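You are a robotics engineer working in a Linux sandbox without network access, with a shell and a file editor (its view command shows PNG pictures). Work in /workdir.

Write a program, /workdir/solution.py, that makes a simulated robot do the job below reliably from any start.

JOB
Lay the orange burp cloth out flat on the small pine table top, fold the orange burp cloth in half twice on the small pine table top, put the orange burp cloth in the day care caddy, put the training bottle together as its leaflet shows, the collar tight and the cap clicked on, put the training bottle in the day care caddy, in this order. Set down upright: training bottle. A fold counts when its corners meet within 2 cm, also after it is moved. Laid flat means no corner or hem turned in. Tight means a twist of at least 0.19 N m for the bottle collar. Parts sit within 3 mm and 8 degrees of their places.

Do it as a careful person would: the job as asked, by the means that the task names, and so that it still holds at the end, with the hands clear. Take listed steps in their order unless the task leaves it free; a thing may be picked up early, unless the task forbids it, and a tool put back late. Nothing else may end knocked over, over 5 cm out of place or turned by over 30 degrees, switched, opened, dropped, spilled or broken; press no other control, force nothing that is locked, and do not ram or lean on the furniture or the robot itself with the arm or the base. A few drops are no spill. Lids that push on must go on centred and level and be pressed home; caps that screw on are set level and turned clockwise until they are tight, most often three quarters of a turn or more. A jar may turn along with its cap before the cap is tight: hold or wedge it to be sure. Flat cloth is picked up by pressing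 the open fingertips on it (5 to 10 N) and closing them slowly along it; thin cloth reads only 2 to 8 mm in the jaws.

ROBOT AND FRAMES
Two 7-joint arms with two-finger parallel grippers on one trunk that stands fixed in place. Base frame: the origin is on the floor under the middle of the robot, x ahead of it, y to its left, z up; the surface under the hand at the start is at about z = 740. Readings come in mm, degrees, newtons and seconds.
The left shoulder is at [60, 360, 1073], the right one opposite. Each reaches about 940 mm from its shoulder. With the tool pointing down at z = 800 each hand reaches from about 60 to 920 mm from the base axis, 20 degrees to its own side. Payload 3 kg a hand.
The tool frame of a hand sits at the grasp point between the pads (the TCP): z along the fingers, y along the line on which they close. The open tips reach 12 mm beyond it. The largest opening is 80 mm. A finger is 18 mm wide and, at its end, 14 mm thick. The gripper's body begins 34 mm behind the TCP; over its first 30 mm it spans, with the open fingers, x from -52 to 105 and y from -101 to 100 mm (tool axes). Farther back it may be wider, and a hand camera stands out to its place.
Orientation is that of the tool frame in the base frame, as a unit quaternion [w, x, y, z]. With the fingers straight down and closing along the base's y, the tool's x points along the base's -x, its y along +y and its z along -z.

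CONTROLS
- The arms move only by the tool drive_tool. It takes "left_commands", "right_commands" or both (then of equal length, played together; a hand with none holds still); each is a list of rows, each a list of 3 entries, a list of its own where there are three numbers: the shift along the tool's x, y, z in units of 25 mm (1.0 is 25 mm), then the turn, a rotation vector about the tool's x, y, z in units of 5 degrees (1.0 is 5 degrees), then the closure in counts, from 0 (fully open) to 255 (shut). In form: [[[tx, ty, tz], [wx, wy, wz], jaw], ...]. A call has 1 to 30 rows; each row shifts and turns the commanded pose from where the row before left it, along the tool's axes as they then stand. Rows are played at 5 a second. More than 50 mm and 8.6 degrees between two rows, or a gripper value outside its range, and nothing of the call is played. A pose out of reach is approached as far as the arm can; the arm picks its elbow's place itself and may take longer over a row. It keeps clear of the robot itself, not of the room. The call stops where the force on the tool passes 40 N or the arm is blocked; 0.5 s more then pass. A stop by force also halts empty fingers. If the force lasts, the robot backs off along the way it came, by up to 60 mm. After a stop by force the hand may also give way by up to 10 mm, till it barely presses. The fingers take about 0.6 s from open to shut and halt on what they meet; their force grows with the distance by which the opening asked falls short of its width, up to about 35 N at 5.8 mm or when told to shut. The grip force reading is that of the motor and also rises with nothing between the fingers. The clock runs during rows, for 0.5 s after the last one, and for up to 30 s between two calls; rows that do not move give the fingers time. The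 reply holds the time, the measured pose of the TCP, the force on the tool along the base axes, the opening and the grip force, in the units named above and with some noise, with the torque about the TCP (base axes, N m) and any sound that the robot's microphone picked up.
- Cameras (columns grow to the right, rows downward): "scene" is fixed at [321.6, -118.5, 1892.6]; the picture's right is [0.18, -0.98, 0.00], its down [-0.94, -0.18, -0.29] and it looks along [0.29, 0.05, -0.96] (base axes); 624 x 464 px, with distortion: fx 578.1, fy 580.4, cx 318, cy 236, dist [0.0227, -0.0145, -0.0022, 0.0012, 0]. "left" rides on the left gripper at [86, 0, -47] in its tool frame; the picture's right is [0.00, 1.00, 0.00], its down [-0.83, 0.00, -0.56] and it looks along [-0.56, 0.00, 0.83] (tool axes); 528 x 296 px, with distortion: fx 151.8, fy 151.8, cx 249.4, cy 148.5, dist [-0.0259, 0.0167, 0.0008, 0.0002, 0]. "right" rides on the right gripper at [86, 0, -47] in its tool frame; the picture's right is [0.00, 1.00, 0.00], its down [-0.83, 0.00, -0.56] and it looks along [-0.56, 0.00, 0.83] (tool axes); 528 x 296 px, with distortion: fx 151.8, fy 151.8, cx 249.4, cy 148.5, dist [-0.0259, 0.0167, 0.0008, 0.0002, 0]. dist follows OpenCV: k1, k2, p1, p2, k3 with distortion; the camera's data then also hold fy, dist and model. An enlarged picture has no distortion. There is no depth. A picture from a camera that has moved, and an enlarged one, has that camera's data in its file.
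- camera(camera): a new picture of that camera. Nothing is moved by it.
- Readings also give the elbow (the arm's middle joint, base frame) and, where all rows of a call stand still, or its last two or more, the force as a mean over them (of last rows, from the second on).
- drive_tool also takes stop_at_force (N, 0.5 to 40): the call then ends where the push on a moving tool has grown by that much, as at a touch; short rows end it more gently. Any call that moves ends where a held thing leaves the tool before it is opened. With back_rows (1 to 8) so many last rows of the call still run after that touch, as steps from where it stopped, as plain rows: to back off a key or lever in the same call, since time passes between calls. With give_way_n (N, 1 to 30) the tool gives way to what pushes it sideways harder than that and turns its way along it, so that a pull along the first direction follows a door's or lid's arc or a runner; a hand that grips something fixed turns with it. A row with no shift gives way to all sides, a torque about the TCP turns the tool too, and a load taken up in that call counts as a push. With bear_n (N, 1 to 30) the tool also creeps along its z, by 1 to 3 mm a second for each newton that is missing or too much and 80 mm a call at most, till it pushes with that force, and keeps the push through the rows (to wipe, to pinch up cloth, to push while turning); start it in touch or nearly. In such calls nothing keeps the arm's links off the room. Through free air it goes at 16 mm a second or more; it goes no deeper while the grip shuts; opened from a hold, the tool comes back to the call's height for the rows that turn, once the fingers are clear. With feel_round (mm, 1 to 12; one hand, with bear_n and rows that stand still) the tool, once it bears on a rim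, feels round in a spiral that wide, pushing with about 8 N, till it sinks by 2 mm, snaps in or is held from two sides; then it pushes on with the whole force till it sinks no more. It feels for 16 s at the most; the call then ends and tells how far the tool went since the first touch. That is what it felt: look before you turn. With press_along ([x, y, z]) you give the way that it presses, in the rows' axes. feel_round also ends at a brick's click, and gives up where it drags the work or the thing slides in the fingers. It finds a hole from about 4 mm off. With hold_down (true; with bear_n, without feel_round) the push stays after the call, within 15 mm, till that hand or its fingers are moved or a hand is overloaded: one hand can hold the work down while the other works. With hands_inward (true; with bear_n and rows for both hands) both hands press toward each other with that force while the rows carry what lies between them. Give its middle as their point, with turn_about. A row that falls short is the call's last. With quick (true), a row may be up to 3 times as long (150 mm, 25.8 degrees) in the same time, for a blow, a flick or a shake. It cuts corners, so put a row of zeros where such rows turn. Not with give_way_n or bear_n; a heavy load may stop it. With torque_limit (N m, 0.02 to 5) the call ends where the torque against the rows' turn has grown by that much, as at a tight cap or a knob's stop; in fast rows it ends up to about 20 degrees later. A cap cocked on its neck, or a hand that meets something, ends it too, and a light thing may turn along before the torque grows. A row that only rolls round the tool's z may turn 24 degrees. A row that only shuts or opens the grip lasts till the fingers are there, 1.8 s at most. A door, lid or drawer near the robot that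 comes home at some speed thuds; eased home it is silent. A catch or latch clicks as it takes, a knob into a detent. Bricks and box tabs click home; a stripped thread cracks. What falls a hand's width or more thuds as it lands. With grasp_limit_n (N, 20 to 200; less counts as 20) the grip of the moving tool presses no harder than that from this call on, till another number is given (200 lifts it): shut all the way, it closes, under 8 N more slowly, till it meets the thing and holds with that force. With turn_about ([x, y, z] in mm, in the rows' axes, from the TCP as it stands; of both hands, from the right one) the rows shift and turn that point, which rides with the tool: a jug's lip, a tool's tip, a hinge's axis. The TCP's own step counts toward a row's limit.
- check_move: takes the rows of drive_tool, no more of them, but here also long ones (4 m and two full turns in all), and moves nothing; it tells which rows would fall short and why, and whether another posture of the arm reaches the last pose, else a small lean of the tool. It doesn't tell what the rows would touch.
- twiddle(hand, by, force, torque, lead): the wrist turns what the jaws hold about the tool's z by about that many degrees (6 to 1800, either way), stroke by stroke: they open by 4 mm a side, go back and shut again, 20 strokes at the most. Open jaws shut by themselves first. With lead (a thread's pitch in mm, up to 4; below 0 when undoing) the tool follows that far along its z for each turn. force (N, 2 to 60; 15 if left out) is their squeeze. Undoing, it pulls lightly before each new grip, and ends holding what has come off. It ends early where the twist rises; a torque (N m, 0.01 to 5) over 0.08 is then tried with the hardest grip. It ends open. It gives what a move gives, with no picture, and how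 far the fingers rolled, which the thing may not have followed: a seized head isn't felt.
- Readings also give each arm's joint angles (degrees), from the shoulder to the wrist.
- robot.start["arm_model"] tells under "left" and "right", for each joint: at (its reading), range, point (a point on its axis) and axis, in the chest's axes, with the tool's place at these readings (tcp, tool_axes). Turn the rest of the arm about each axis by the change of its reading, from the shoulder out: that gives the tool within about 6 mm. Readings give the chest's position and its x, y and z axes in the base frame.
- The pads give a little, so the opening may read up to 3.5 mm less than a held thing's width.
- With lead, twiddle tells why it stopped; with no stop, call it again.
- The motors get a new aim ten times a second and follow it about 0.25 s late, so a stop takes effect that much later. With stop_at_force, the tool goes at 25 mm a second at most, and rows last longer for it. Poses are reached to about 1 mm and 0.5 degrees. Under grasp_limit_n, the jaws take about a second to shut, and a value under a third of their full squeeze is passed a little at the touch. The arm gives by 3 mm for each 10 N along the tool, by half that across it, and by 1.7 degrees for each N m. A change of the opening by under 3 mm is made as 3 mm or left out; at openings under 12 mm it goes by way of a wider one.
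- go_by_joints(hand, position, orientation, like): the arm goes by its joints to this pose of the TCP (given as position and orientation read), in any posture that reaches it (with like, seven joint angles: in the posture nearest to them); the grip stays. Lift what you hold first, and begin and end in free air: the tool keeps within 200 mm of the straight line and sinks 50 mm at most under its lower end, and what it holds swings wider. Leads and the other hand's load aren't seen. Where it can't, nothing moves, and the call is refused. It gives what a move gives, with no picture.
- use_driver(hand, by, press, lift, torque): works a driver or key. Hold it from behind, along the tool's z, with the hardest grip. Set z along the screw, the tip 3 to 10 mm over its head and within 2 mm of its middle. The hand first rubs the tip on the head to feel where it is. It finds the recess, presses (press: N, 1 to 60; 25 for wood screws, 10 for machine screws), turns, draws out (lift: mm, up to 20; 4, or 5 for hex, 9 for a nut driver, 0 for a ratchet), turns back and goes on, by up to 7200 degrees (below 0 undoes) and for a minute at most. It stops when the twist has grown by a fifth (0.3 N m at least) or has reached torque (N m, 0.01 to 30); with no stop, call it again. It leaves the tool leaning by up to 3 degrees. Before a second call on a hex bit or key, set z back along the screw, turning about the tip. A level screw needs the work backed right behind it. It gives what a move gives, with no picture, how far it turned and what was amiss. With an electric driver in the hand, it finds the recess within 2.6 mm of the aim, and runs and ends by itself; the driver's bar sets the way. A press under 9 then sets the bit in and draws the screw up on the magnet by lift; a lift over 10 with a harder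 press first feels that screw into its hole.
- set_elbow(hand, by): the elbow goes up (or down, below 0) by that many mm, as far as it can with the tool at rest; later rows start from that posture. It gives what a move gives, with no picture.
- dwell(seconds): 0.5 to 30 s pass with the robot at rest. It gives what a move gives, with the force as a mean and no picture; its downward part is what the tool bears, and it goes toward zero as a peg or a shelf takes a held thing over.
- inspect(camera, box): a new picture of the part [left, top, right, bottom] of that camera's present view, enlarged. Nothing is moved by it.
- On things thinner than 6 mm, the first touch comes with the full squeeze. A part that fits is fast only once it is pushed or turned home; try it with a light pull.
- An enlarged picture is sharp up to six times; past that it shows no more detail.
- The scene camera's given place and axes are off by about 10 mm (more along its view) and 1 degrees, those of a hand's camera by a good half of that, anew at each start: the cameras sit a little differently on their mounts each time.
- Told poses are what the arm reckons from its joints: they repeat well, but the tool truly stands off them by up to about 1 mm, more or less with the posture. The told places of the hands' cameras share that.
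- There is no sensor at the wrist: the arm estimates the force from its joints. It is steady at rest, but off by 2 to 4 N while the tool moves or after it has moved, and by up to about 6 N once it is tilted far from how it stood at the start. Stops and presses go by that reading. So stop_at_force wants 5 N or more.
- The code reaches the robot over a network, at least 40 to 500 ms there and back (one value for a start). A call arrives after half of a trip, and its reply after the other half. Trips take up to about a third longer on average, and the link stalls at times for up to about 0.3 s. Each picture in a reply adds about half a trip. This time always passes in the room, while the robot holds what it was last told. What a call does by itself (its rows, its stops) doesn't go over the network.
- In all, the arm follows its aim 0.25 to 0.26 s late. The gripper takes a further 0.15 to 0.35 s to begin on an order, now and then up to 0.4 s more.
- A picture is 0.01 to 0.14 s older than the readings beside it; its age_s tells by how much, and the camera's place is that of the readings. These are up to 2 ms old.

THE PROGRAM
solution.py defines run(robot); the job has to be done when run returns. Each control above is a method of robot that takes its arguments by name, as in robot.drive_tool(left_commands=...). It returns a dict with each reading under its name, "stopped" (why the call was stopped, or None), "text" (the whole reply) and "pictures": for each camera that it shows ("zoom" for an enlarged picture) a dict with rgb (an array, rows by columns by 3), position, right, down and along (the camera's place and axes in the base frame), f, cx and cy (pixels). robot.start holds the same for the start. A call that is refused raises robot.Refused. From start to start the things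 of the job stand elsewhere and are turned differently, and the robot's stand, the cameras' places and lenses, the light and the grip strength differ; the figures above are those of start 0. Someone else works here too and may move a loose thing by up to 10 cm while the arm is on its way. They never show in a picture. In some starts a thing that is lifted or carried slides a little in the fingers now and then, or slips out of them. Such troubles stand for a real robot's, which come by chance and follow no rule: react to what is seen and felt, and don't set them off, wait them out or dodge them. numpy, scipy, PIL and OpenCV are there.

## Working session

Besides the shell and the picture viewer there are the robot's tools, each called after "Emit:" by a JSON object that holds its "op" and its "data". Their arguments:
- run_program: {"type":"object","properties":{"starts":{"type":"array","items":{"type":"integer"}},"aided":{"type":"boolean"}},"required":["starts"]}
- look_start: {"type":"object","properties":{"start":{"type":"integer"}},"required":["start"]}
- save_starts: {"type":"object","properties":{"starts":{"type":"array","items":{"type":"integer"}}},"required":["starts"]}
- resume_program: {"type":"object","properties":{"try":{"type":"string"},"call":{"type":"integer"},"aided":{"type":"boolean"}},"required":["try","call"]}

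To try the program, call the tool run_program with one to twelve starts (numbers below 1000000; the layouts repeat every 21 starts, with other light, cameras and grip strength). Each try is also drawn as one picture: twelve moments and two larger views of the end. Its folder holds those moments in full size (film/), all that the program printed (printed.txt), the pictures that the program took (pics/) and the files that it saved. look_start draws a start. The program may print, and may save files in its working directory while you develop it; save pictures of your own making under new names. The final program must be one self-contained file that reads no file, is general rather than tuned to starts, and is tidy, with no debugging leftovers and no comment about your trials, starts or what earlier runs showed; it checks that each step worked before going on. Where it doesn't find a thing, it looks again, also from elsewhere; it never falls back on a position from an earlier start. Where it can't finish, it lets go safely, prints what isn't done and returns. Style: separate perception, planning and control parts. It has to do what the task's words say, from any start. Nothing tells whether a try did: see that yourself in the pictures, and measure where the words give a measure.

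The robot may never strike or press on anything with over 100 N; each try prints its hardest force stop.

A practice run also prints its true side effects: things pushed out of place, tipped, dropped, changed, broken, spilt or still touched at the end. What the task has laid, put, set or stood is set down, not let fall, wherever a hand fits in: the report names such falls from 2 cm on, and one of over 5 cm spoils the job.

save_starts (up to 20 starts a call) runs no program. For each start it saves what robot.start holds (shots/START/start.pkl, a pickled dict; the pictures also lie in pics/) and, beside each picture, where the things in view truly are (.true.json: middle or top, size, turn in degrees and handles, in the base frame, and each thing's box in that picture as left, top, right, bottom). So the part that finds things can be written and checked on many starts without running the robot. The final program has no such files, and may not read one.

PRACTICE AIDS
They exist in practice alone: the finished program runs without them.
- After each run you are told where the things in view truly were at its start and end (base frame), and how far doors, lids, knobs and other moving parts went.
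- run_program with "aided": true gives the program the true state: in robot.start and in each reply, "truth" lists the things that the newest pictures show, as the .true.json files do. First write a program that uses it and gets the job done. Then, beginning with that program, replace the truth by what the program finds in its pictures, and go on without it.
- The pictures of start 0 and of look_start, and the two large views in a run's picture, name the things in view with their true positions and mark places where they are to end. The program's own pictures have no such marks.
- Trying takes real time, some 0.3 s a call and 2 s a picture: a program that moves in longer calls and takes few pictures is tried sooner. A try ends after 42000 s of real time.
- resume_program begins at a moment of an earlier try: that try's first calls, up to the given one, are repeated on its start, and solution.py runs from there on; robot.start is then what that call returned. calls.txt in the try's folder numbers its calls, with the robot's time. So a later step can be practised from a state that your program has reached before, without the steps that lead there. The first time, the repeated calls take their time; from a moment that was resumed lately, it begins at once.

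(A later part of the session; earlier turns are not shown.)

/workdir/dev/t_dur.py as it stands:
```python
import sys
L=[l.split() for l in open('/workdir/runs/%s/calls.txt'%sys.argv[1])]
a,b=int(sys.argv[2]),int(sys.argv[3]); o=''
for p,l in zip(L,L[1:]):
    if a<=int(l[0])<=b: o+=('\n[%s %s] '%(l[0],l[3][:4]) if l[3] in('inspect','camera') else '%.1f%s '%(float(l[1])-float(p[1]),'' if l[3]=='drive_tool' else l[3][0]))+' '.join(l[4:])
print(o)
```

View /workdir/runs/208_start431/film.png

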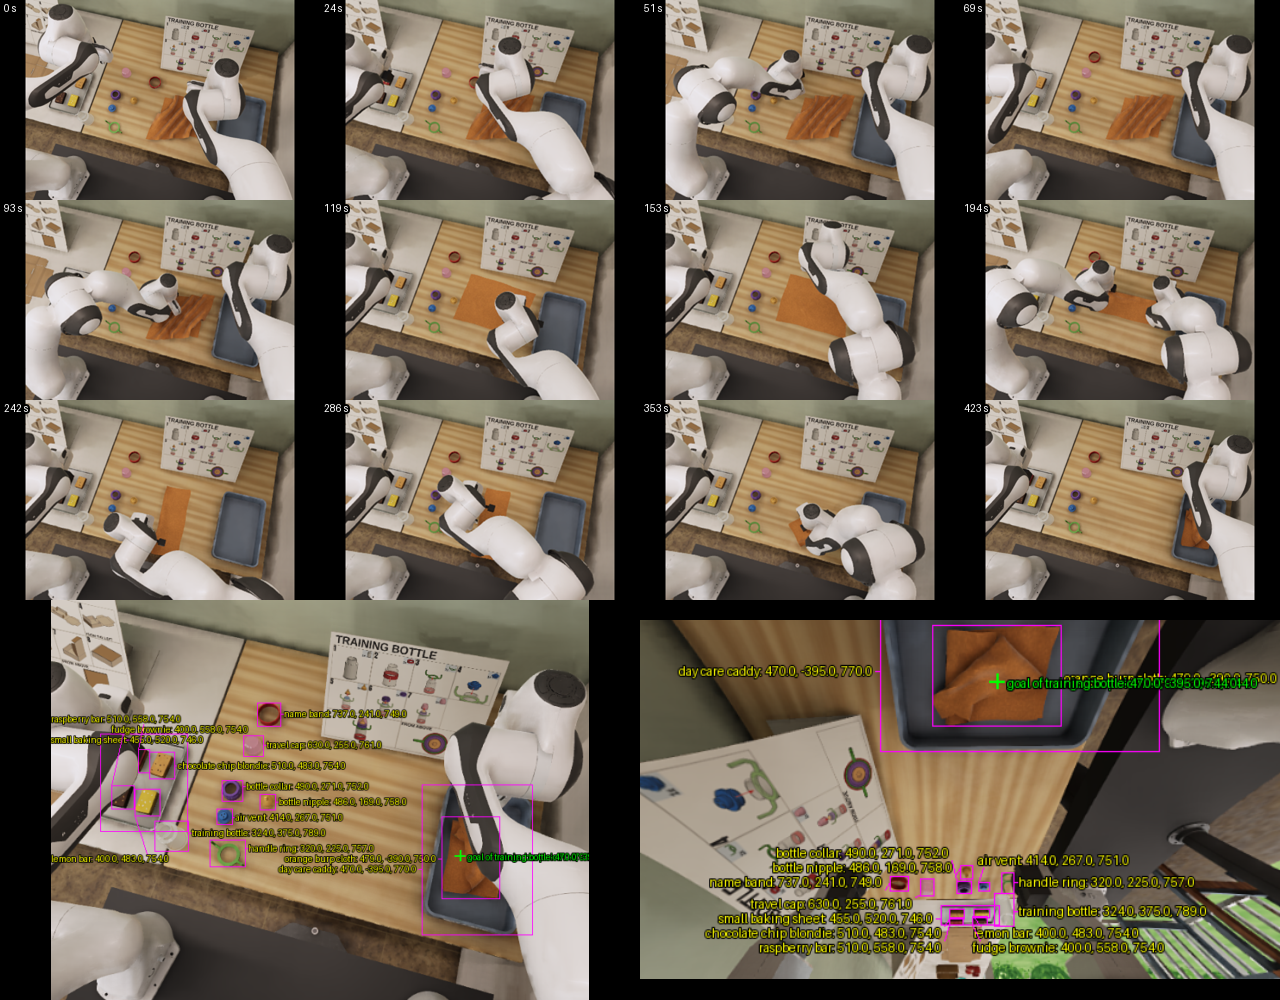

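```bash
cd /workdir && cat src/70_cloth.py
```

```text
# ======================================================================================
# The job: the cloth
# ======================================================================================

STRIP_SIZE = CLOTH_SIZE * [0.5, 1.0]
FOLDED_SIZE = CLOTH_SIZE / 2
STRIP_OVERHANG, STACK_OVERHANG = 17.3, 19.8
USUAL_DROOP = 2.0
SCOOP_ROLLS = (25.0, 22.0, 19.0, 16.0)


class ClothWork:
    """Spreads the cloth, folds it twice and lays it into the caddy."""

    def __init__(self, station):
        self.station, self.arms, self.eyes, self.scene = station, station.arms, station.eyes, station.scene
        self.cloth = self.doubted = None

    # ---------------------------------------------------------------- looking at it and sliding it

    def look(self, expected=None, yaw=0.0, distance=340.0):
        """Measures the cloth from above: close up where it is expected, else from high over the table."""
        table, places = self.scene.table, self.scene.places
        self.station.rest(LEFT)
        if expected is not None:
            half = (expected.high - expected.low) / 2 + 45
            view = self.station.look_down(RIGHT, expected.centre, distance, yaw, 22.0, expected.centre, half)
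            self.cloth = find_cloth(view, expected.centre, half, places)
            if self.cloth is not None:
                return self.cloth
        x, y = max(self.scene.front + 230, 500.0), table.centre[1]
        for lookout in ((x, y), (x - 100, y), (x + 80, y), (x, y - 150), (x, y + 150)):
            view = self.station.look_down(RIGHT, lookout, 440.0, 0.0, 20.0)
            rough = find_cloth(view, table.centre, TABLE_SIZE / 2 + [80, 0], places)
            if rough is not None:
                centre, half = rough.box.centre, (rough.box.high - rough.box.low) / 2 + 25
                self.cloth = find_cloth(self.eyes.look(RIGHT, centre, half), centre, half, places) or rough
                return self.cloth
        raise Trouble("the cloth was not found")

    def press(self, starts, opening):
        """Sets the fingertips on the cloth, unless a last look shows that it has moved; returns whether it did."""
        for hand in (RIGHT, LEFT):
            if hand in starts:
                self.station.travel(hand, at_height(starts[hand], HOVER_Z), opening)
            else:
                self.station.rest(hand)
        confirmed = self.doubted and np.abs(self.doubted.corners - self.cloth.corners).max() < 6
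        if not confirmed and any(cloth_has_moved(self.eyes.look(hand), self.cloth, start[:2], self.scene.places)
                                 for hand, start in starts.items()):
            self.doubted = self.cloth
            return False
        self.arms.move_together({hand: shifted(start, dz=36) for hand, start in starts.items()}, step=25.0)
        self.arms.try_move({hand: [shifted(start, dz=12)] for hand, start in starts.items()}, step=8.0)
        for hand in starts:
            self.station.touch_down(hand, ON_CLOTH_Z - 15)
        return True

    def slide(self, ways, opening, step):
        """Presses on the cloth at each way's first pose and slides it through the others; returns whether it did."""
        if not self.press({hand: way[0] for hand, way in ways.items()}, opening):
            return False
        self.arms.hold(ways, 2, bear_n=5)
        for leg in list(zip(*ways.values()))[1:]:
            goals = {hand: [at_height(p, self.arms.pose(hand)[2])] for hand, p in zip(ways, leg)}
            self.arms.try_move(goals, step=step, turn=4.0, bear_n=5)
        self.station.lift(ways, HOVER_Z - ON_CLOTH_Z)
        return True

    # ---------------------------------------------------------------- spreading it

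    def lies_flat(self, least_area):
        corners = self.cloth.corners
        sides = np.linalg.norm(np.roll(corners, -1, axis=0) - corners, axis=1)
        diagonals = np.linalg.norm(corners[:2] - corners[2:], axis=1)
        return (self.cloth.area > least_area * CLOTH_SIZE.prod() and np.abs(sides - np.tile(CLOTH_SIZE, 2)).max() < 9
                and diagonals.min() > np.linalg.norm(CLOTH_SIZE) - 9)

    def lay_flat(self):
        """Pulls opposite corners apart, one diagonal at a time, till the cloth lies flat where it is to be folded."""
        flat = plan_flat_cloth(self.scene)
        self.look()
        for pulls in range(9):
            misses = np.linalg.norm(self.cloth.corners - flat.corners, axis=1)
            in_place = misses.max() < 25 and self.cloth.box.low[1] > flat.low[1] - 9
            if in_place and self.lies_flat(np.interp(pulls, (3, 6), (0.96, 0.943))):
                return
            self.slide(plan_spreading(self.scene, self.cloth, flat), 0.0, 6.0)
            self.look(flat, distance=380.0)
        raise Trouble("the cloth did not come to lie flat")

    # ---------------------------------------------------------------- folding it

    def is_held_by(self, hands):
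        return all(0.6 < self.arms.opening(hand) < 9 for hand in hands)

    def pinch(self, hands, opening):
        """Closes the fingertips along the cloth that they press on; returns whether all hands hold some of it."""
        self.arms.hold(hands, 3, bear_n=11, grasp_limit_n=200)
        for _ in range(4):
            rows = [((0, 0, 0), (0, 0, 0), width) for width in [*np.arange(opening - 8, 1, -8.0), 0.0, 0.0, 0.0, 0.0]]
            with suppress(Dropped):
                self.arms.drive({hand: rows for hand in hands}, bear_n=11)
            opening = max(self.arms.opening(hand) for hand in hands)
            if opening < 4:
                break
        return self.is_held_by(hands)

    def pinched_evenly(self, hands, slack):
        """Whether the two halves reach equally far from each pinch, with no pleat or snag in either."""
        halves = (find_halves(self.eyes.look(hand), self.arms.pose(hand), self.cloth.box.yaw) for hand in hands)
        return all(near + far > 229 - slack and abs(far - near - PINCH_BIAS) < 8 + slack for near, far in halves)

    def take_up(self, pinches):
        """Raises the pinches, so that jaws which stuck on the table can shut; returns whether all still hold."""
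        with suppress(Dropped):
            self.arms.try_move({hand: [shifted(pinch, dz=15)] for hand, pinch in pinches.items()}, step=5.0)
        return self.is_held_by(pinches)

    def fold_once(self):
        """Lifts the cloth by its middle line and lays the two hanging halves down on each other."""
        for slack in (0.0, 0.0, 1.0, 2.0, 3.0, 4.0, 5.0, 6.0):
            ways = plan_first_fold(self.scene, self.cloth)
            pinches = {hand: way[0] for hand, way in ways.items()}
            if self.press(pinches, 48.0):
                if self.pinch(ways, 48.0) and self.take_up(pinches) and self.pinched_evenly(ways, slack):
                    break
                self.arms.set_opening(ways, 64.0, rows=3, bear_n=5)
                self.station.lift(ways, HOVER_Z - ON_CLOTH_Z)
            self.lay_flat()
        else:
            raise Trouble("the cloth could not be pinched up evenly")
        for leg in range(1, len(ways[RIGHT]) - 1):
            self.arms.try_move({hand: [way[leg]] for hand, way in ways.items()}, step=14.0)
        self.arms.set_opening(ways, 14.0)
        self.arms.try_move({hand: way[-1:] for hand, way in ways.items()}, step=6.0)
        self.station.lift(ways, 130.0)
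        self.check_fold(self.look(Box(self.cloth.box.centre + [10, 0], STRIP_SIZE)), STRIP_SIZE)

    @staticmethod
    def check_fold(cloth, size):
        misfit = np.abs(np.sort(cloth.box.size) - size)
        if (misfit > np.maximum(0.085 * size, 20)).any() or cloth.area < 0.85 * size.prod():
            raise Trouble("the corners of the fold do not meet")

    def turn_to_edge(self, turn, wanted):
        """Turns the cloth by about that angle so that it lies lengthways, its hems as far as wanted over the edge."""
        half, caddy_side = self.cloth.box.size.max() / 2, self.scene.caddy.high[1]
        y, length = plan_edge_place(self.scene), 0.0
        pivot = np.array([self.scene.front + max(half, 150.0), max(y, caddy_side + half + 30)])
        for slack in np.arange(2.0, 6.1, 0.5):
            box = self.cloth.box
            turn = wrap(-box.yaw - (0.0 if box.size[0] > box.size[1] else 90.0), turn, 180.0)
            twist = turn + np.clip(0.7 * turn, -4, 4)
            goal = np.array([self.scene.front - wanted + box.size.max() / 2, y])
            if abs(turn) >= 20:
                way, step = [(pivot, 0.1 * twist), (pivot, twist), (goal, twist)], 8.0
            else:
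                overhang, length = self.measure_overhang(length)
                if max(abs(turn), abs(overhang - wanted)) < slack and abs(box.centre[1] - y) < 20:
                    return overhang
                goal[0] = box.centre[0] + overhang - wanted
                way, step = [(goal, twist if abs(turn) > 2 else 0.0)], 3.0
            if self.slide({RIGHT: [pose(xy, ON_CLOTH_Z, yaw) for xy, yaw in [(box.centre, 0.0), *way]]}, 78.0, step):
                turn = 0.0
            self.look(Box(goal, np.sort(box.size)[::-1]), 90.0, 280.0)
        raise Trouble("the cloth could not be brought to the table's edge")

    def measure_overhang(self, length):
        """How far the hems stand out over the front edge, and the cloth's length, which is at least the given one.

        Hems that droop look short from above, so what is missing of the length on the table counts as well.
        """
        edge = np.array([self.scene.front, self.cloth.box.centre[1]])
        lookout = (max(edge[0], 270.0), edge[1])
        view = self.station.look_down(RIGHT, lookout, 230.0, 90.0, 22.0, edge, np.array([60, 135]))
        self.scene.table.centre[0] += find_front_edge(view, self.scene.table, edge[1]) - self.scene.front
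        seen = find_hem(view, np.array([self.scene.front + 60, edge[1]]), 180.0, 100.0) - 60
        on_table = self.cloth.far_hem - self.scene.front
        return max(seen, length - on_table - USUAL_DROOP), max(length, seen + on_table)

    def work_far_finger(self, tip, roll, opening):
        """Opens or shuts the right hand while its near fingertip stays at tip; the jaws are told two rows ahead."""
        start = self.arms.asked_opening[RIGHT]
        widths = list(np.linspace(start, opening, 1 + int(np.ceil(abs(opening - start) / 10)))[1:])
        self.arms.follow({RIGHT: [scooping(tip, roll, width) for width in [start] * 2 + widths]},
                         widths + [opening] * 2, grasp_limit_n=200)

    def scoop(self, x, y):
        """Grips the hems over the edge at x from below and above; returns the tips' place, or None."""
        for roll in SCOOP_ROLLS:
            tips = plan_scoop(x, y, roll)
            way = [scooping(tip, roll, FULL_OPENING) for tip in tips]
            self.station.travel(RIGHT, way[0], FULL_OPENING)
            if self.arms.can_follow(RIGHT, [shifted(p, dx=-4) for p in way]):
                break
        else:
            raise Trouble("the table's front edge is out of reach")
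        self.arms.move(RIGHT, way[1], step=20.0)
        if self.arms.try_move({RIGHT: way[2:]}, step=7.0, stop_at_force=12.0) is None:
            self.work_far_finger(tips[-1], roll, 0.0)
            if 1.0 < self.arms.opening(RIGHT) < 9.0:
                return tips[-1]
            self.arms.set_opening([RIGHT], max(30.0, self.arms.opening(RIGHT)))
        here = self.arms.pose(RIGHT)
        self.arms.try_move({RIGHT: [shifted(here, dx=-6), shifted(here, dx=min(-6.0, way[0][0] - here[0]), dz=15),
                                    way[0]]}, step=10.0)
        return None

    def scoop_at_edge(self, turn, wanted, choose_y):
        """Turns the hems to the edge and grips them where choose_y says; returns that place and the overhang."""
        for margin in (0.0, 2.0, 3.0):
            overhang = self.turn_to_edge(turn, wanted)
            held = self.scoop(self.scene.front - margin, choose_y(self.cloth))
            if held is not None:
                return held, overhang
            turn = 0.0
            self.look(self.cloth.box, 90.0, 280.0)
        raise Trouble("the cloth's hems could not be gripped")

    def fold_again(self):
        """Takes one end of the strip and rolls it over onto the other end.

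        What the closing jaws draw in brings the far end nearer and lengthens the hems that they hold.
        """
        held, overhang = self.scoop_at_edge(90.0, STRIP_OVERHANG, lambda it: it.middle_at(self.scene.front + 12) - 13.5)
        far_corner = self.cloth.corners[1]
        goal = np.array([far_corner[0] - overhang - 6, self.cloth.middle_at(far_corner[0] - 24) - 15.5, TABLE_Z + 16])
        self.arms.try_move({RIGHT: plan_second_fold(held, goal)[0]}, step=16.0, turn=7.0)
        view = self.eyes.look(RIGHT, far_corner + [-15, 14], 50.0)
        drawn = np.clip(60 - find_hem(view, far_corner + [-60, 14], 0.0, 20.0), 0, 30)
        goal[0] -= 2 * drawn
        self.arms.try_move({RIGHT: plan_second_fold(held, goal)[1]}, step=16.0, turn=7.0)
        self.work_far_finger(goal, 0.0, 16 + drawn)
        self.arms.try_move({RIGHT: [scooping(goal + [24 + drawn, 0, 0], 12.0, 16 + drawn)]}, step=5.0)
        self.station.lift([RIGHT], 100.0)
        self.check_fold(self.look(Box(far_corner + [-93, 68], FOLDED_SIZE[::-1]), 90.0, 280.0), FOLDED_SIZE)

    def fold(self):
        self.fold_once()
        self.fold_again()

    # ---------------------------------------------------------------- packing it

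    def pack(self):
        """Lifts the folded cloth by all its hems, so that they stay together, and lays it into the caddy."""
        self.station.locate_caddy()
        held, overhang = self.scoop_at_edge(180.0, STACK_OVERHANG, lambda it: it.corners[3, 1] - 52)
        way = plan_laying_in(self.scene.caddy, FOLDED_SIZE[1] - overhang - 3)
        self.arms.try_move({RIGHT: plan_lifting(held)}, step=16.0)
        self.arms.straighten(RIGHT)
        self.arms.move(RIGHT, way[0], step=25.0)
        self.arms.straighten(RIGHT)
        self.arms.try_move({RIGHT: way[1:-2]}, step=12.0)
        self.arms.follow({RIGHT: list(np.linspace(way[-3], way[-2], 4))}, [12.0, 20.0, 28.0, 36.0])
        self.arms.try_move({RIGHT: way[-1:]}, step=7.0)
        self.station.lift([RIGHT], 150.0)
        self.check_fold(self.station.look_into_caddy(), FOLDED_SIZE)
        self.scene.cloth_on_table = False
```

```bash
cd /workdir && python3 -c "
from PIL import Image, ImageDraw
import os
d='runs/208_start431/pics/'
sel='162_zoom 183_zoom 188_zoom 203_zoom 207_zoom 224_zoom 228_zoom 241_zoom 252_zoom 257_right 263_right 281_zoom 284_zoom 310_zoom'.split()
W=Image.new('RGB',(1600,225*4))
for k,f in enumerate(sel):
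    im=Image.open(d+f+'.png').resize((398,223)); ImageDraw.Draw(im).text((3,3),f,fill=(0,0,255)); W.paste(im,(k%4*400,k//4*225))
W.save('view/a.png')
"; cd dev && python3 t_dur.py 208_start438 1 611
```

```text
1.3 
[3 came] 
[4 came] 2.7 
[6 came] 
[7 came] 2.8 
[9 came] 
[10 came] 2.8 
[12 came] 
[13 came] 6.1 3.1 
[16 came] 1.3g 0.8 1.2g 2.1 0.8 
[22 came] 3.6 0.8 0.7 2.5 1.5 
[28 insp] 1.6 0.7 
[31 insp] 3.8 1.2 0.7 
[35 insp] 1.4 1.5 2.2 0.9 1.7 0.7 1.8 1.2 0.9 1.4 
[46 insp] 1.6 1.0 
[49 insp] 1.4 1.4 2.7 1.1 1.7 1.6 0.8 1.7 1.2 0.9 1.4 
[61 insp] 2.6 0.8 
[64 insp] 1.4 1.2 0.7 1.0 1.5 0.7 
[71 insp] 1.2 3.6 1.3 2.1g 1.3 2.3 0.7 
[79 insp] 1.0 0.9 0.8 
[83 insp] 1.4 0.8 
[86 insp] 1.6 0.8 
[89 insp] 1.6 1.5 1.2 
[93 insp] 1.4 1.4 2.0 1.1 1.6 1.2 1.9 1.2 1.8 0.9 1.0 1.3 
[106 insp] 1.7 0.8 
[109 insp] 1.4 1.2 1.9 1.2 1.0 0.8 1.7 1.2 0.9 1.4 
[120 insp] 1.0 1.8 1.4 1.3g 3.3 1.1g 0.8 
[128 came] 
[129 insp] 0.9 3.3 0.8 1.4 3.3 1.9 
[136 came] 1.4 1.1 2.7 0.9 6.0 1.0 1.3 1.2 2.5 1.3 1.0 3.3 0.8 
[150 insp] 1.0 1.0 
[153 came] 
[154 insp] 1.4 3.7 1.1g 1.2 1.5 2.5 1.2 
[162 came] 
[163 came] 1.2 1.1 2.6 2.7 1.3 3.6 0.9 1.3 1.9 2.4 1.4 1.1 3.7 1.1 
[178 insp] 1.3 3.5 1.2 1.5 2.9 1.1 
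[185 came] 
[186 came] 1.2 1.5 2.6 2.6 1.2 6.4 2.1 
[194 came] 
[195 came] 2.4 2.6 0.9 1.4 2.6 1.3 1.2 1.7 1.0 1.5 1.0 2.5 1.4 1.1g 1.4 3.6 1.0 
[213 insp] 1.0 1.2 1.1 
[217 came] 1.2 1.4 2.4 1.0 2.2 4.9 1.2 0.9 1.2 1.2 1.6g 1.4 0.8g 0.8 
[232 insp] 1.4 1.0g 0.9 
[236 insp] 3.6 1.0 
[239 came] 1.2 1.2 2.5 1.0 1.5 1.0 1.1 1.2 3.4 0.7 
[250 insp] 1.4 1.0g 1.0 
[254 insp] 1.6 1.0 0.0c 0.8 0.0c 0.8 0.0c 1.6 3.5 2.8 4.2 
[266 insp] 2.5 1.8 1.8 0.9 1.5 1.1 1.8g 1.3 0.8 
[276 insp] 0.8 3.8 1.3g 1.2 
[281 came] 1.2 3.0 2.0g 1.1 
[286 came] 1.2 1.3 2.5 1.0 3.6 6.5 3.0 2.5 1.0 1.3 1.3 2.5g 3.6 1.0g 0.8 
[302 insp] 1.0 1.0 
[305 insp] 3.6 1.0 
[308 came] 1.4 1.4 2.2 1.0 1.0 0.9 1.2 1.1 3.6 0.7 
[319 insp] 1.0 1.0 
[322 insp] 1.8 1.0 0.0c 0.8 0.0c 0.8 0.0c 1.6 3.5 2.7 4.8 1.1g 3.7 1.5g 6.4 1.4 1.5 1.0 1.5 1.3 1.0g 1.5 1.2g 0.8 
[347 insp] 1.3g 1.1 1.4 1.4 2.3 1.5 
[354 insp] 1.5 1.5 2.7 1.1 4.9 0.8 1.7 1.2 0.9 1.4 
[365 insp] 2.8 1.0 
[368 insp] 1.3 1.2 2.0 0.9 3.2 4.4 2.1 2.2 0.7 
[378 insp] 1.2 3.3 1.4 1.1 1.0 1.0 0.9 0.8 
[387 insp] 3.2 1.7 
[390 insp] 1.2 1.9 2.0 2.1 1.0 1.3 0.8 
[398 insp] 1.7 0.7 
[401 insp] 1.4 1.9 2.2 1.1 3.0 0.8 1.8 1.1 1.0 1.3 
[412 insp] 1.2 0.8 
[415 insp] 1.2 2.2 2.7 1.6 0.8 0.7 1.8 1.2 0.9 1.4 
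[426 insp] 0.8 0.8 
[429 insp] 1.2 2.2 2.7 0.9 2.6 2.2 2.3 0.8 
[438 insp] 1.2 6.6 4.2 1.3 1.6 1.1 1.0 0.9 0.8 0.8 
[449 insp] 1.7 0.9 
[452 insp] 1.4 1.1 2.5 0.9 1.6 2.6 2.4 0.9 
[461 insp] 1.2 1.2 1.5 1.2 0.9 0.8 0.9 0.8 
[470 insp] 2.3 0.9 
[473 insp] 1.4 1.3 2.9 1.1 1.7 2.1 2.4 2.5 0.8 
[483 insp] 1.3 0.9 1.6 1.2 0.9 0.7 1.0 0.8 
[492 insp] 4.7 1.1 
[495 insp] 1.4 1.3 2.5 1.1 3.3 1.3 2.8 2.5 0.8 
[505 insp] 1.2 0.7 3.0 1.5 1.2 5.6 1.1 1.2 0.9 1.0 0.7 6.4 0.7 
[519 insp] 1.4 1.6 1.1 1.9 1.5 6.2 1.1 1.4 1.0 0.9 1.0 4.1 0.8 
[533 insp] 1.3 1.6 1.2 2.0 1.6 6.5 1.2 1.4 0.9 1.0 1.0 4.1 0.8 
[547 insp] 2.6 0.8 
[550 insp] 2.8 1.1 
[553 insp] 1.2 1.9 2.5 1.8 5.0 2.8 2.1 0.8 
[562 insp] 1.2 0.7 2.2 1.3 1.2 1.0 0.9 2.6 0.7 1.6 1.5 1.6 1.5 1.0 1.0 2.7 1.5 1.8g 0.8 3.5 0.8 
[584 came] 1.3 3.7 0.8 
[588 insp] 2.4 1.3g 0.7 
[592 insp] 1.2 2.2 1.9 1.0 4.0 0.8 1.7 1.3g 3.5 3.6 2.0 1.2 0.9 1.4 
[607 insp] 3.3 1.1g 1.1 1.1g 
```

View /workdir/view/a.png

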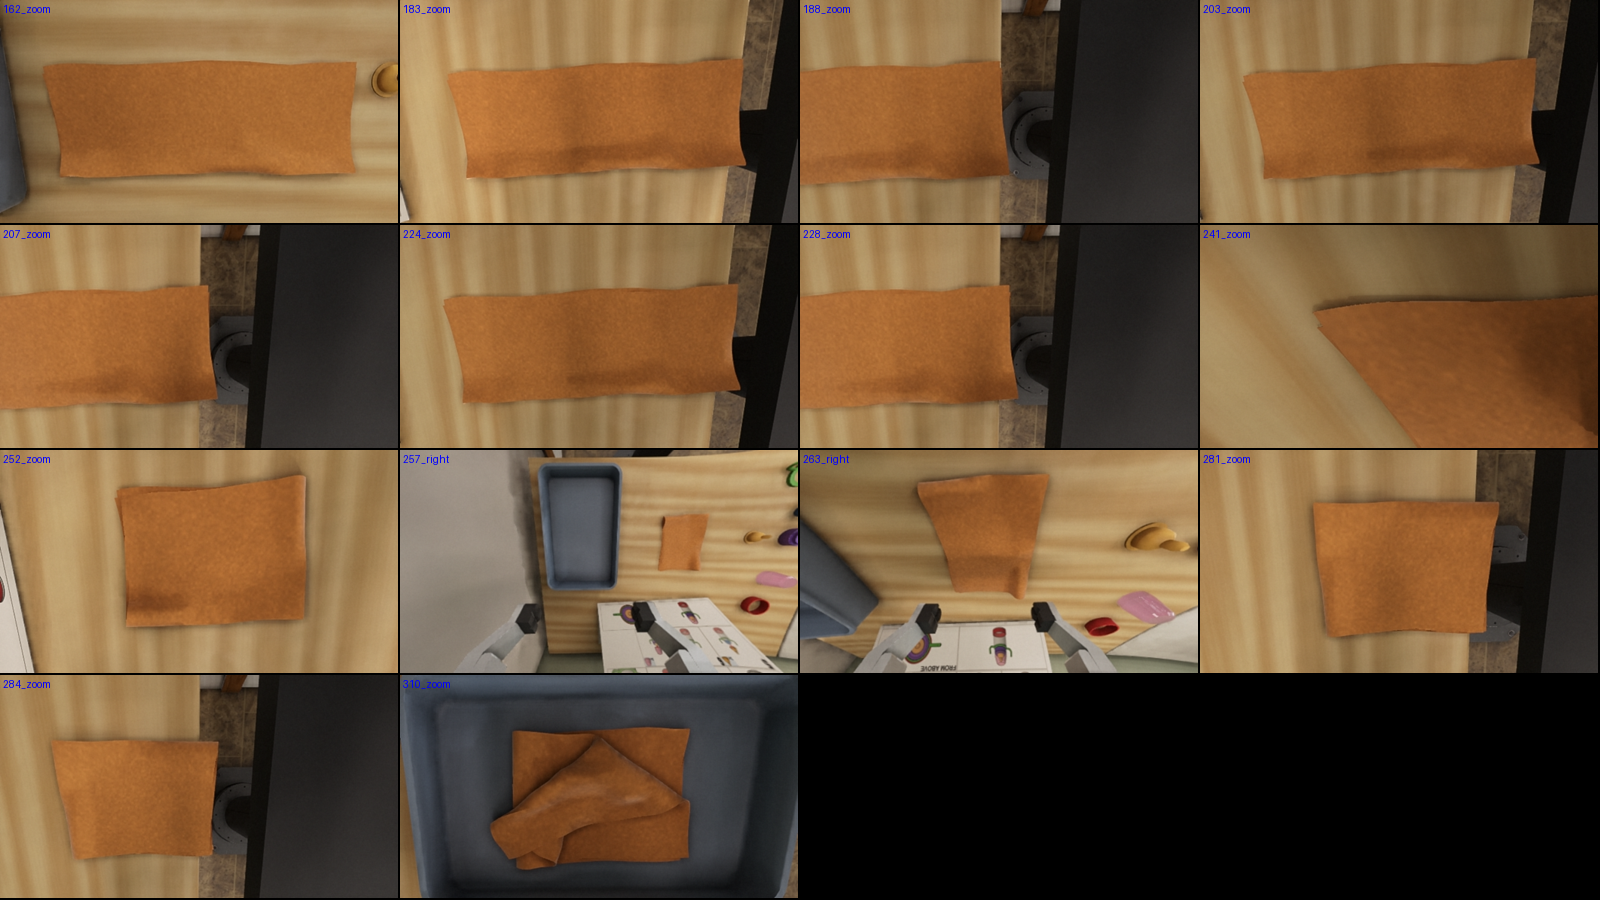

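```bash
cd /workdir && cat dev/use.sh && ls dev/*.py | head -80 && cat dev/peek.py 2>/dev/null; sed -n 246,276p runs/208_start431/calls.txt; grep -n "def plan_scoop" -A48 src/50_planning.py; grep -n "def plan_lifting" -A40 src/50_planning.py
```

```text
#!/bin/bash
# use.sh NAME: point solution.py at a dev module; use.sh final: build the self-contained file
if [ "$1" = final ]; then cat /workdir/src/*.py > /workdir/solution.py; else printf "import sys; sys.path.insert(0,'/workdir/dev')\nfrom $1 import run\n" > /workdir/solution.py; fi
dev/asm.py
dev/bench.py
dev/cdrop.py
dev/cl.py
dev/clothonly.py
dev/clothx.py
dev/collect.py
dev/devlib.py
dev/drawn.py
dev/drawn2.py
dev/drawn3.py
dev/drawn4.py
dev/drawn5.py
dev/e1.py
dev/e2.py
dev/e3.py
dev/e4.py
dev/e5.py
dev/e6.py
dev/e_tmp.py
dev/ed.py
dev/edge.py
dev/elbow.py
dev/emu.py
dev/f1rel.py
dev/f1stat.py
dev/f2.py
dev/flatpics.py
dev/foldpics.py
dev/fs.py
dev/fs2.py
dev/fs3.py
dev/layouts.py
dev/lib0.py
dev/low.py
dev/mont.py
dev/peek.py
dev/pic_at.py
dev/pin.py
dev/pin2.py
dev/pin3.py
dev/pincal.py
dev/plot.py
dev/q.py
dev/rel.py
dev/sheet.py
dev/side.py
dev/slip.py
dev/t_arm.py
dev/t_cal.py
dev/t_cloth.py
dev/t_col.py
dev/t_dur.py
dev/t_edge.py
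dev/t_end.py
dev/t_end2.py
dev/t_end3.py
dev/t_false.py
dev/t_grain.py
dev/t_grain2.py
dev/t_hem.py
dev/t_hem2.py
dev/t_hem3.py
dev/t_hem4.py
dev/t_hem5.py
dev/t_hem6.py
dev/t_hem7.py
dev/t_hem8.py
dev/t_hem9.py
dev/t_lie.py
dev/t_look.py
dev/t_near.py
dev/t_over.py
dev/t_pad.py
dev/t_plan.py
dev/t_prof.py
dev/t_prof2.py
dev/t_scene.py
dev/t_seq.py
dev/t_sit.py
from wrap import *
import wrap
from PIL import Image
def run(robot):
    R=setup(robot); s=robot.start
    res({k:s[k] for k in s if k.endswith(('_position','_width','_force','stopped')) and 'chest' not in k})
    P=[Image.fromarray(R.camera(camera=c)['pictures'][c]['rgb']) for c in('right','left')]
    snap(None,200); P.append(Image.fromarray(R.last['pictures']['zoom']['rgb'])); res(cloth_truth())
    W=Image.new('RGB',(1600,340))
    for i,im in enumerate(P): im.thumbnail((530,338)); W.paste(im,(i*530,0))
    W.save('/workdir/view/peek_%s.png'%os.path.basename(os.getcwd())[:3])
246 375.9 s drive_tool
247 376.9 s drive_tool
248 377.0 s check_move
249 377.9 s drive_tool
250 377.9 s check_move
251 378.8 s drive_tool
252 378.9 s check_move
253 380.5 s drive_tool
254 384.0 s drive_tool
255 386.9 s drive_tool
256 391.7 s drive_tool
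257 393.0 s go_by_joints
258 396.9 s drive_tool
259 398.4 s go_by_joints
260 404.9 s drive_tool
261 406.3 s drive_tool
262 407.9 s drive_tool
263 408.9 s drive_tool
264 410.5 s drive_tool
265 411.8 s drive_tool
266 413.2 s drive_tool
267 414.5 s go_by_joints
268 415.3 s drive_tool
269 415.4 s inspect
270 416.5 s drive_tool
271 417.4 s drive_tool
272 418.4 s drive_tool
273 419.2 s drive_tool
274 420.5 s go_by_joints
275 421.8 s drive_tool
276 423.0 s drive_tool
413:def plan_scoop(front, y, roll):
414-    """Places for the near fingertip: down before the table, in under the overhanging hems, up onto the top."""
415-    depth = FULL_OPENING * np.sin(np.radians(roll)) - 5
416-    stations = ((-39, 80), (-39, 0), (-35, -0.55 * depth), (-23, -0.83 * depth), (-7, -depth), (-4, -5), (0, 4), (2, 5))
417-    return [np.array([front + ahead, y, TABLE_Z + up]) for ahead, up in stations]
418-
419-
420-def plan_edge_place(scene):
421-    """The y at which the cloth is scooped off the front edge: clear of the caddy and not too near the shoulder."""
422-    for y in np.arange(max(scene.caddy.high[1] + 135, -110.0), 0.0, 10.0):
423-        if stretch(RIGHT, scooping(plan_scoop(scene.front, y - 15, 25.0)[0], 25.0, FULL_OPENING)) > 215:
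424-            break
425-    return y
426-
427-
428-def plan_second_fold(held, goal):
429-    """The way on which the scooped hems roll over from the fingertips' place held to goal: its rise and its descent."""
430-    return ([scooping(held + [15, 0, 31], 10), scooping(held + [60, 0, 52], -8),
431-             scooping(goal + [-200, 0, 55], -15), scooping(goal + [-120, 0, 75], -8)],
432-            [scooping(goal + [-40, 0, 60], 0), scooping(goal, 0)])
433-
434-
435-def plan_lifting(held):
436-    """The way that peels the cloth off the table by its scooped hems, till it hangs free."""
437-    return [scooping(held + [ahead, 0, rise], roll)
438-            for ahead, rise, roll in ((10, 50, 10), (60, 120, 0), (130, 175, 0), (150, 250, 0))]
439-
440-
441-def plan_laying_in(caddy, hanging):
442-    """The way that lays the cloth, which hangs that far from the fingertips, along the far half of the caddy."""
443-    first = CADDY_SIZE[0] / 2 - CADDY_WALL - 30
444-    last = first - hanging - 15
445-    stations = ((first, 254), (first, hanging + 8), (first - 25, hanging - 15), (last + 20, 46), (last, 14),
446-                (last - 18, 14), (last - 50, 14))
447-    return [pose(caddy.centre + turned([along, 16.0], caddy.yaw), CADDY_FLOOR_Z + up + TIP, 90 + caddy.yaw)
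448-            for along, up in stations]
449-
450-
451-def plan_standing_in(caddy, cloth):
452-    """The pose in which the right hand leaves the bottle in the caddy, between its near wall and the cloth."""
453-    wall = CADDY_WALL - CADDY_SIZE[0] / 2
454-    hems = turned(cloth.outline - caddy.centre, -caddy.yaw)[:, 0].min()
455-    place = caddy.centre + turned([np.clip((wall + hems) / 2, wall + 44, wall + 62), 0.0], caddy.yaw)
456-    for pitch in (0, 7, 14, 20):
457-        release = gripping(place, CADDY_FLOOR_Z + GRIPS[WHOLE].height + 0.15 * pitch, 0.0, pitch)
458-        if in_reach(RIGHT, release, shifted(release, dz=100)):
459-            break
460-    return release
435:def plan_lifting(held):
436-    """The way that peels the cloth off the table by its scooped hems, till it hangs free."""
437-    return [scooping(held + [ahead, 0, rise], roll)
438-            for ahead, rise, roll in ((10, 50, 10), (60, 120, 0), (130, 175, 0), (150, 250, 0))]
439-
440-
441-def plan_laying_in(caddy, hanging):
442-    """The way that lays the cloth, which hangs that far from the fingertips, along the far half of the caddy."""
443-    first = CADDY_SIZE[0] / 2 - CADDY_WALL - 30
444-    last = first - hanging - 15
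445-    stations = ((first, 254), (first, hanging + 8), (first - 25, hanging - 15), (last + 20, 46), (last, 14),
446-                (last - 18, 14), (last - 50, 14))
447-    return [pose(caddy.centre + turned([along, 16.0], caddy.yaw), CADDY_FLOOR_Z + up + TIP, 90 + caddy.yaw)
448-            for along, up in stations]
449-
450-
451-def plan_standing_in(caddy, cloth):
452-    """The pose in which the right hand leaves the bottle in the caddy, between its near wall and the cloth."""
453-    wall = CADDY_WALL - CADDY_SIZE[0] / 2
454-    hems = turned(cloth.outline - caddy.centre, -caddy.yaw)[:, 0].min()
455-    place = caddy.centre + turned([np.clip((wall + hems) / 2, wall + 44, wall + 62), 0.0], caddy.yaw)
456-    for pitch in (0, 7, 14, 20):
457-        release = gripping(place, CADDY_FLOOR_Z + GRIPS[WHOLE].height + 0.15 * pitch, 0.0, pitch)
458-        if in_reach(RIGHT, release, shifted(release, dz=100)):
459-            break
460-    return release
```

```bash
cd /workdir && cat src/20_control.py src/90_run.py; for s in 433 439 432; do n=$(wc -l < runs/208_start$s/calls.txt); (cd dev; python3 t_dur.py 208_start$s $((n-110)) $n); done
```

```text
# ======================================================================================
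# Control
# ======================================================================================

class Arms:
    """Drives the hands through poses and keeps the latest readings."""

    ROWS_PER_CALL = 30

    def __init__(self, robot):
        self.robot = robot
        self.readings = dict(robot.start)
        self.asked_opening = {LEFT: FULL_OPENING, RIGHT: FULL_OPENING}

    def pose(self, hand):
        return pose_from_reading(hand, self.readings[hand + "_position"], self.readings[hand + "_orientation"])

    def opening(self, hand):
        return self.readings[hand + "_width"]

    @staticmethod
    def command(shift, turn, opening):
        return [(np.asarray(shift) / 25).tolist(), (np.asarray(turn) / 5).tolist(),
                float(np.clip(255 * (1 - opening / FULL_OPENING), 0, 255))]

    def drive(self, steps, **options):
        """Plays steps, hand -> [(shift, turn, opening)] in the tool's axes; returns why it stopped, or None."""
        for first in range(0, len(next(iter(steps.values()))), self.ROWS_PER_CALL):
            commands = {}
            for hand, rows in steps.items():
                rows = rows[first:first + self.ROWS_PER_CALL]
                commands[hand + "_commands"] = [self.command(*row) for row in rows]
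                self.asked_opening[hand] = rows[-1][2]
            self.readings.update(self.robot.drive_tool(**commands, **options))
            if "left the tool" in (self.readings["stopped"] or ""):
                raise Dropped("something slipped out of a hand")
            if self.readings["stopped"]:
                return self.readings["stopped"]
        return None

    def steps_along(self, hand, track, openings=None):
        track = [self.pose(hand), *track]
        axes = [tool_axes(p) for p in track]
        return [(axes[i].T @ (track[i + 1][:3] - track[i][:3]),
                 Rotation.from_matrix(axes[i].T @ axes[i + 1]).as_rotvec(degrees=True),
                 self.asked_opening[hand] if openings is None else openings[i])
                for i in range(len(track) - 1)]

    def can_follow(self, hand, track):
        track = track[::-(1 + (len(track) - 1) // self.ROWS_PER_CALL)][::-1]
        rows = [self.command(*step) for step in self.steps_along(hand, track)]
        return "fall short" not in self.robot.check_move(**{hand + "_commands": rows})["text"]

    def follow(self, tracks, openings=None, **options):
        """Plays one row for each pose of the tracks, hand -> [pose]."""
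        return self.drive({hand: self.steps_along(hand, track, openings) for hand, track in tracks.items()}, **options)

    def try_move(self, ways, step=40.0, turn=8.0, rest=0, **options):
        """Moves the hands together along straight lines through their waypoints, hand -> [pose]."""
        tracks = {hand: [self.pose(hand)] for hand in ways}
        for goals in zip(*ways.values()):
            changes = [goal - track[-1] for goal, track in zip(goals, tracks.values())]
            count = int(np.ceil(max(max(np.linalg.norm(c[:3]) / step, (abs(c[3]) + np.hypot(*c[4:])) / turn, 1)
                                    for c in changes)))
            for change, track in zip(changes, tracks.values()):
                track.extend([track[-1] + change * i / count for i in range(1, count + 1)])
        return self.follow({hand: track[1:] + track[-1:] * rest for hand, track in tracks.items()}, **options)

    def is_at(self, goals, tolerance):
        misses = [self.pose(hand) - goal for hand, goal in goals.items()]
        return all(np.linalg.norm(miss[:3]) < tolerance and np.linalg.norm(miss[3:]) < tolerance + 1 for miss in misses)

    def move_together(self, goals, step=40.0, tolerance=3.0, **options):
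        """Moves the hands straight to their goals, hand -> pose; raises Trouble if they stay well short of them."""
        for attempt in range(3):
            damping = 0.4 if attempt and self.is_at(goals, 4.0) else 0.0
            ways = {hand: [goal + damping * (self.pose(hand) - goal)] for hand, goal in goals.items()}
            stopped = self.try_move(ways, step, **options)
            if self.is_at(goals, tolerance) or (stopped and "reach" not in stopped):
                break
        if not self.is_at(goals, 4.0):
            raise Trouble(f"a hand did not get where it was sent ({stopped or 'out of reach'})")

    def move(self, hand, goal, step=40.0, **options):
        self.move_together({hand: goal}, step, **options)

    def take_posture(self, hand, readings, like):
        """Goes to the pose of these readings in the posture nearest to like, if the arm can."""
        with suppress(self.robot.Refused):
            self.readings.update(self.robot.go_by_joints(hand=hand, position=readings[hand + "_position"],
                                                         orientation=readings[hand + "_orientation"], like=like))

    def straighten(self, hand, twist=-5.0):
        """Undoes, high in the air, the twist that the upper arm gathers and that swings the elbow out."""
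        angles = self.readings[hand + "_joint angles"]
        if self.pose(hand)[2] > 930 and abs(angles[2] - twist) > 8:
            self.take_posture(hand, self.readings, twisted_posture(self.robot.start["arm_model"][hand], angles, twist))

    def hold(self, hands, rows, **options):
        """Rows that stand still, e.g. to let a press build up."""
        return self.drive({h: [((0, 0, 0), (0, 0, 0), self.asked_opening[h])] * rows for h in hands}, **options)

    def set_opening(self, hands, opening, rows=1, **options):
        return self.drive({h: [((0, 0, 0), (0, 0, 0), opening)] * rows for h in hands}, **options)


# ======================================================================================
# The job
# ======================================================================================

STEPS = ("lay the cloth out flat", "fold the cloth in half twice", "put the cloth in the caddy",
         "put the bottle together", "put the bottle in the caddy")


def do_job(station, done):
    """Does the steps in their order and adds each one to done once it has been seen to have worked."""
    station.survey()
    cloth, bottle = ClothWork(station), BottleWork(station)
    bottle.clear_cloth_zone()
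    for step, action in zip(STEPS, (cloth.lay_flat, cloth.fold, cloth.pack, bottle.assemble, bottle.pack)):
        action()
        done.append(step)
    station.rest(LEFT, RIGHT)


def run(robot):
    station, done = Station(robot), []
    try:
        do_job(station, done)
    except (Trouble, robot.Refused) as trouble:
        with suppress(robot.Refused):
            station.let_go()
        print(f"Stopped: {trouble}.")
    left = [step for step in STEPS if step not in done]
    print("Not done: " + "; ".join(left) + "." if left else "The job is done.")
2.4 1.3 4.7 2.9 2.8 0.9 
[473 insp] 1.5 3.0 1.7 1.3 5.6 1.1 1.0 1.3 1.1 0.8 6.5 0.9 
[486 insp] 1.6 1.8 1.2 2.0 1.7 6.3 1.3 1.2 1.1 1.0 1.1 4.2 0.9 
[500 insp] 1.5 1.7 1.2 1.9 1.7 6.3 1.2 1.1 1.0 1.1 1.1 4.2 0.9 
[514 insp] 2.8 0.8 
[517 insp] 3.7 1.8 
[520 insp] 1.3 2.1 2.4 1.1 5.9 1.5 2.9 2.3 0.8 
[530 insp] 1.4 2.2 1.7 1.3 1.1 1.1 3.8 0.9 1.7 1.6 1.7 1.6 1.1 1.1 0.8 2.9 1.6 1.3g 0.9 3.7 0.9 
[552 came] 1.4 4.1 0.9 
[556 insp] 2.4 1.3g 0.9 
[560 insp] 1.5 2.3 2.5 1.1 3.3 0.9 1.8 1.5g 3.7 3.6 2.1 1.2 1.1 1.4 
[575 insp] 3.4 1.2 
3.4 3.0 3.2 1.1 
[467 insp] 1.7 1.2 3.3 1.7 1.5 5.8 1.4 1.4 1.3 1.4 1.4 6.7 1.1 
[481 insp] 2.4 2.1 1.4 2.1 1.9 6.5 1.6 1.7 1.3 1.3 1.3 4.6 1.2 
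[495 insp] 1.9 1.9 1.6 2.2 2.0 6.5 1.5 1.9 1.2 1.3 1.3 4.5 1.1 
[509 insp] 3.1 1.2 
[512 insp] 3.5 1.4 
[515 insp] 1.8 2.3 2.7 2.3 7.0 1.7 3.1 2.5 1.2 
[525 insp] 1.7 1.1 2.6 1.9 1.5 1.4 1.4 3.6 1.1 1.9 2.0 1.9 1.9 1.2 1.4 1.1 3.1 1.8 1.6g 1.3 3.9 1.1 
[548 came] 1.7 4.2 1.2 
[552 insp] 3.6 1.6g 1.1 
[556 insp] 2.5 2.5 2.5 1.3 4.2 1.1 2.0 2.0g 4.0 4.0 2.5 1.4 1.2 1.7 
[571 insp] 3.5 1.5 
1.0 3.3 1.3 3.5 2.9 0.8 
[462 insp] 1.3 3.0 1.7 1.2 5.7 1.0 1.3 1.0 1.2 0.9 6.4 0.9 
[475 insp] 1.5 1.7 1.2 1.9 1.6 6.3 1.2 1.4 1.1 1.0 1.0 4.2 0.9 
[489 insp] 1.6 1.6 1.2 1.9 1.6 6.3 1.3 1.5 1.0 1.0 1.0 4.3 0.8 
[503 insp] 2.7 0.8 
[506 insp] 1.7 1.0 
[509 insp] 1.5 2.0 2.2 1.3 1.4 0.8 3.1 2.2 0.8 
[519 insp] 1.4 2.2 1.6 1.2 1.1 1.0 3.8 0.9 1.6 1.6 1.6 1.7 1.0 1.1 0.8 2.8 1.4 1.6g 0.8 3.4 0.9 
[541 came] 1.3 4.0 0.8 
[545 insp] 2.8 1.3g 0.9 
[549 insp] 1.5 2.2 2.4 1.1 4.5 0.8 1.8 1.6g 3.6 3.6 2.5 1.0 1.0 1.4 
[564 insp] 3.1 1.3 
```

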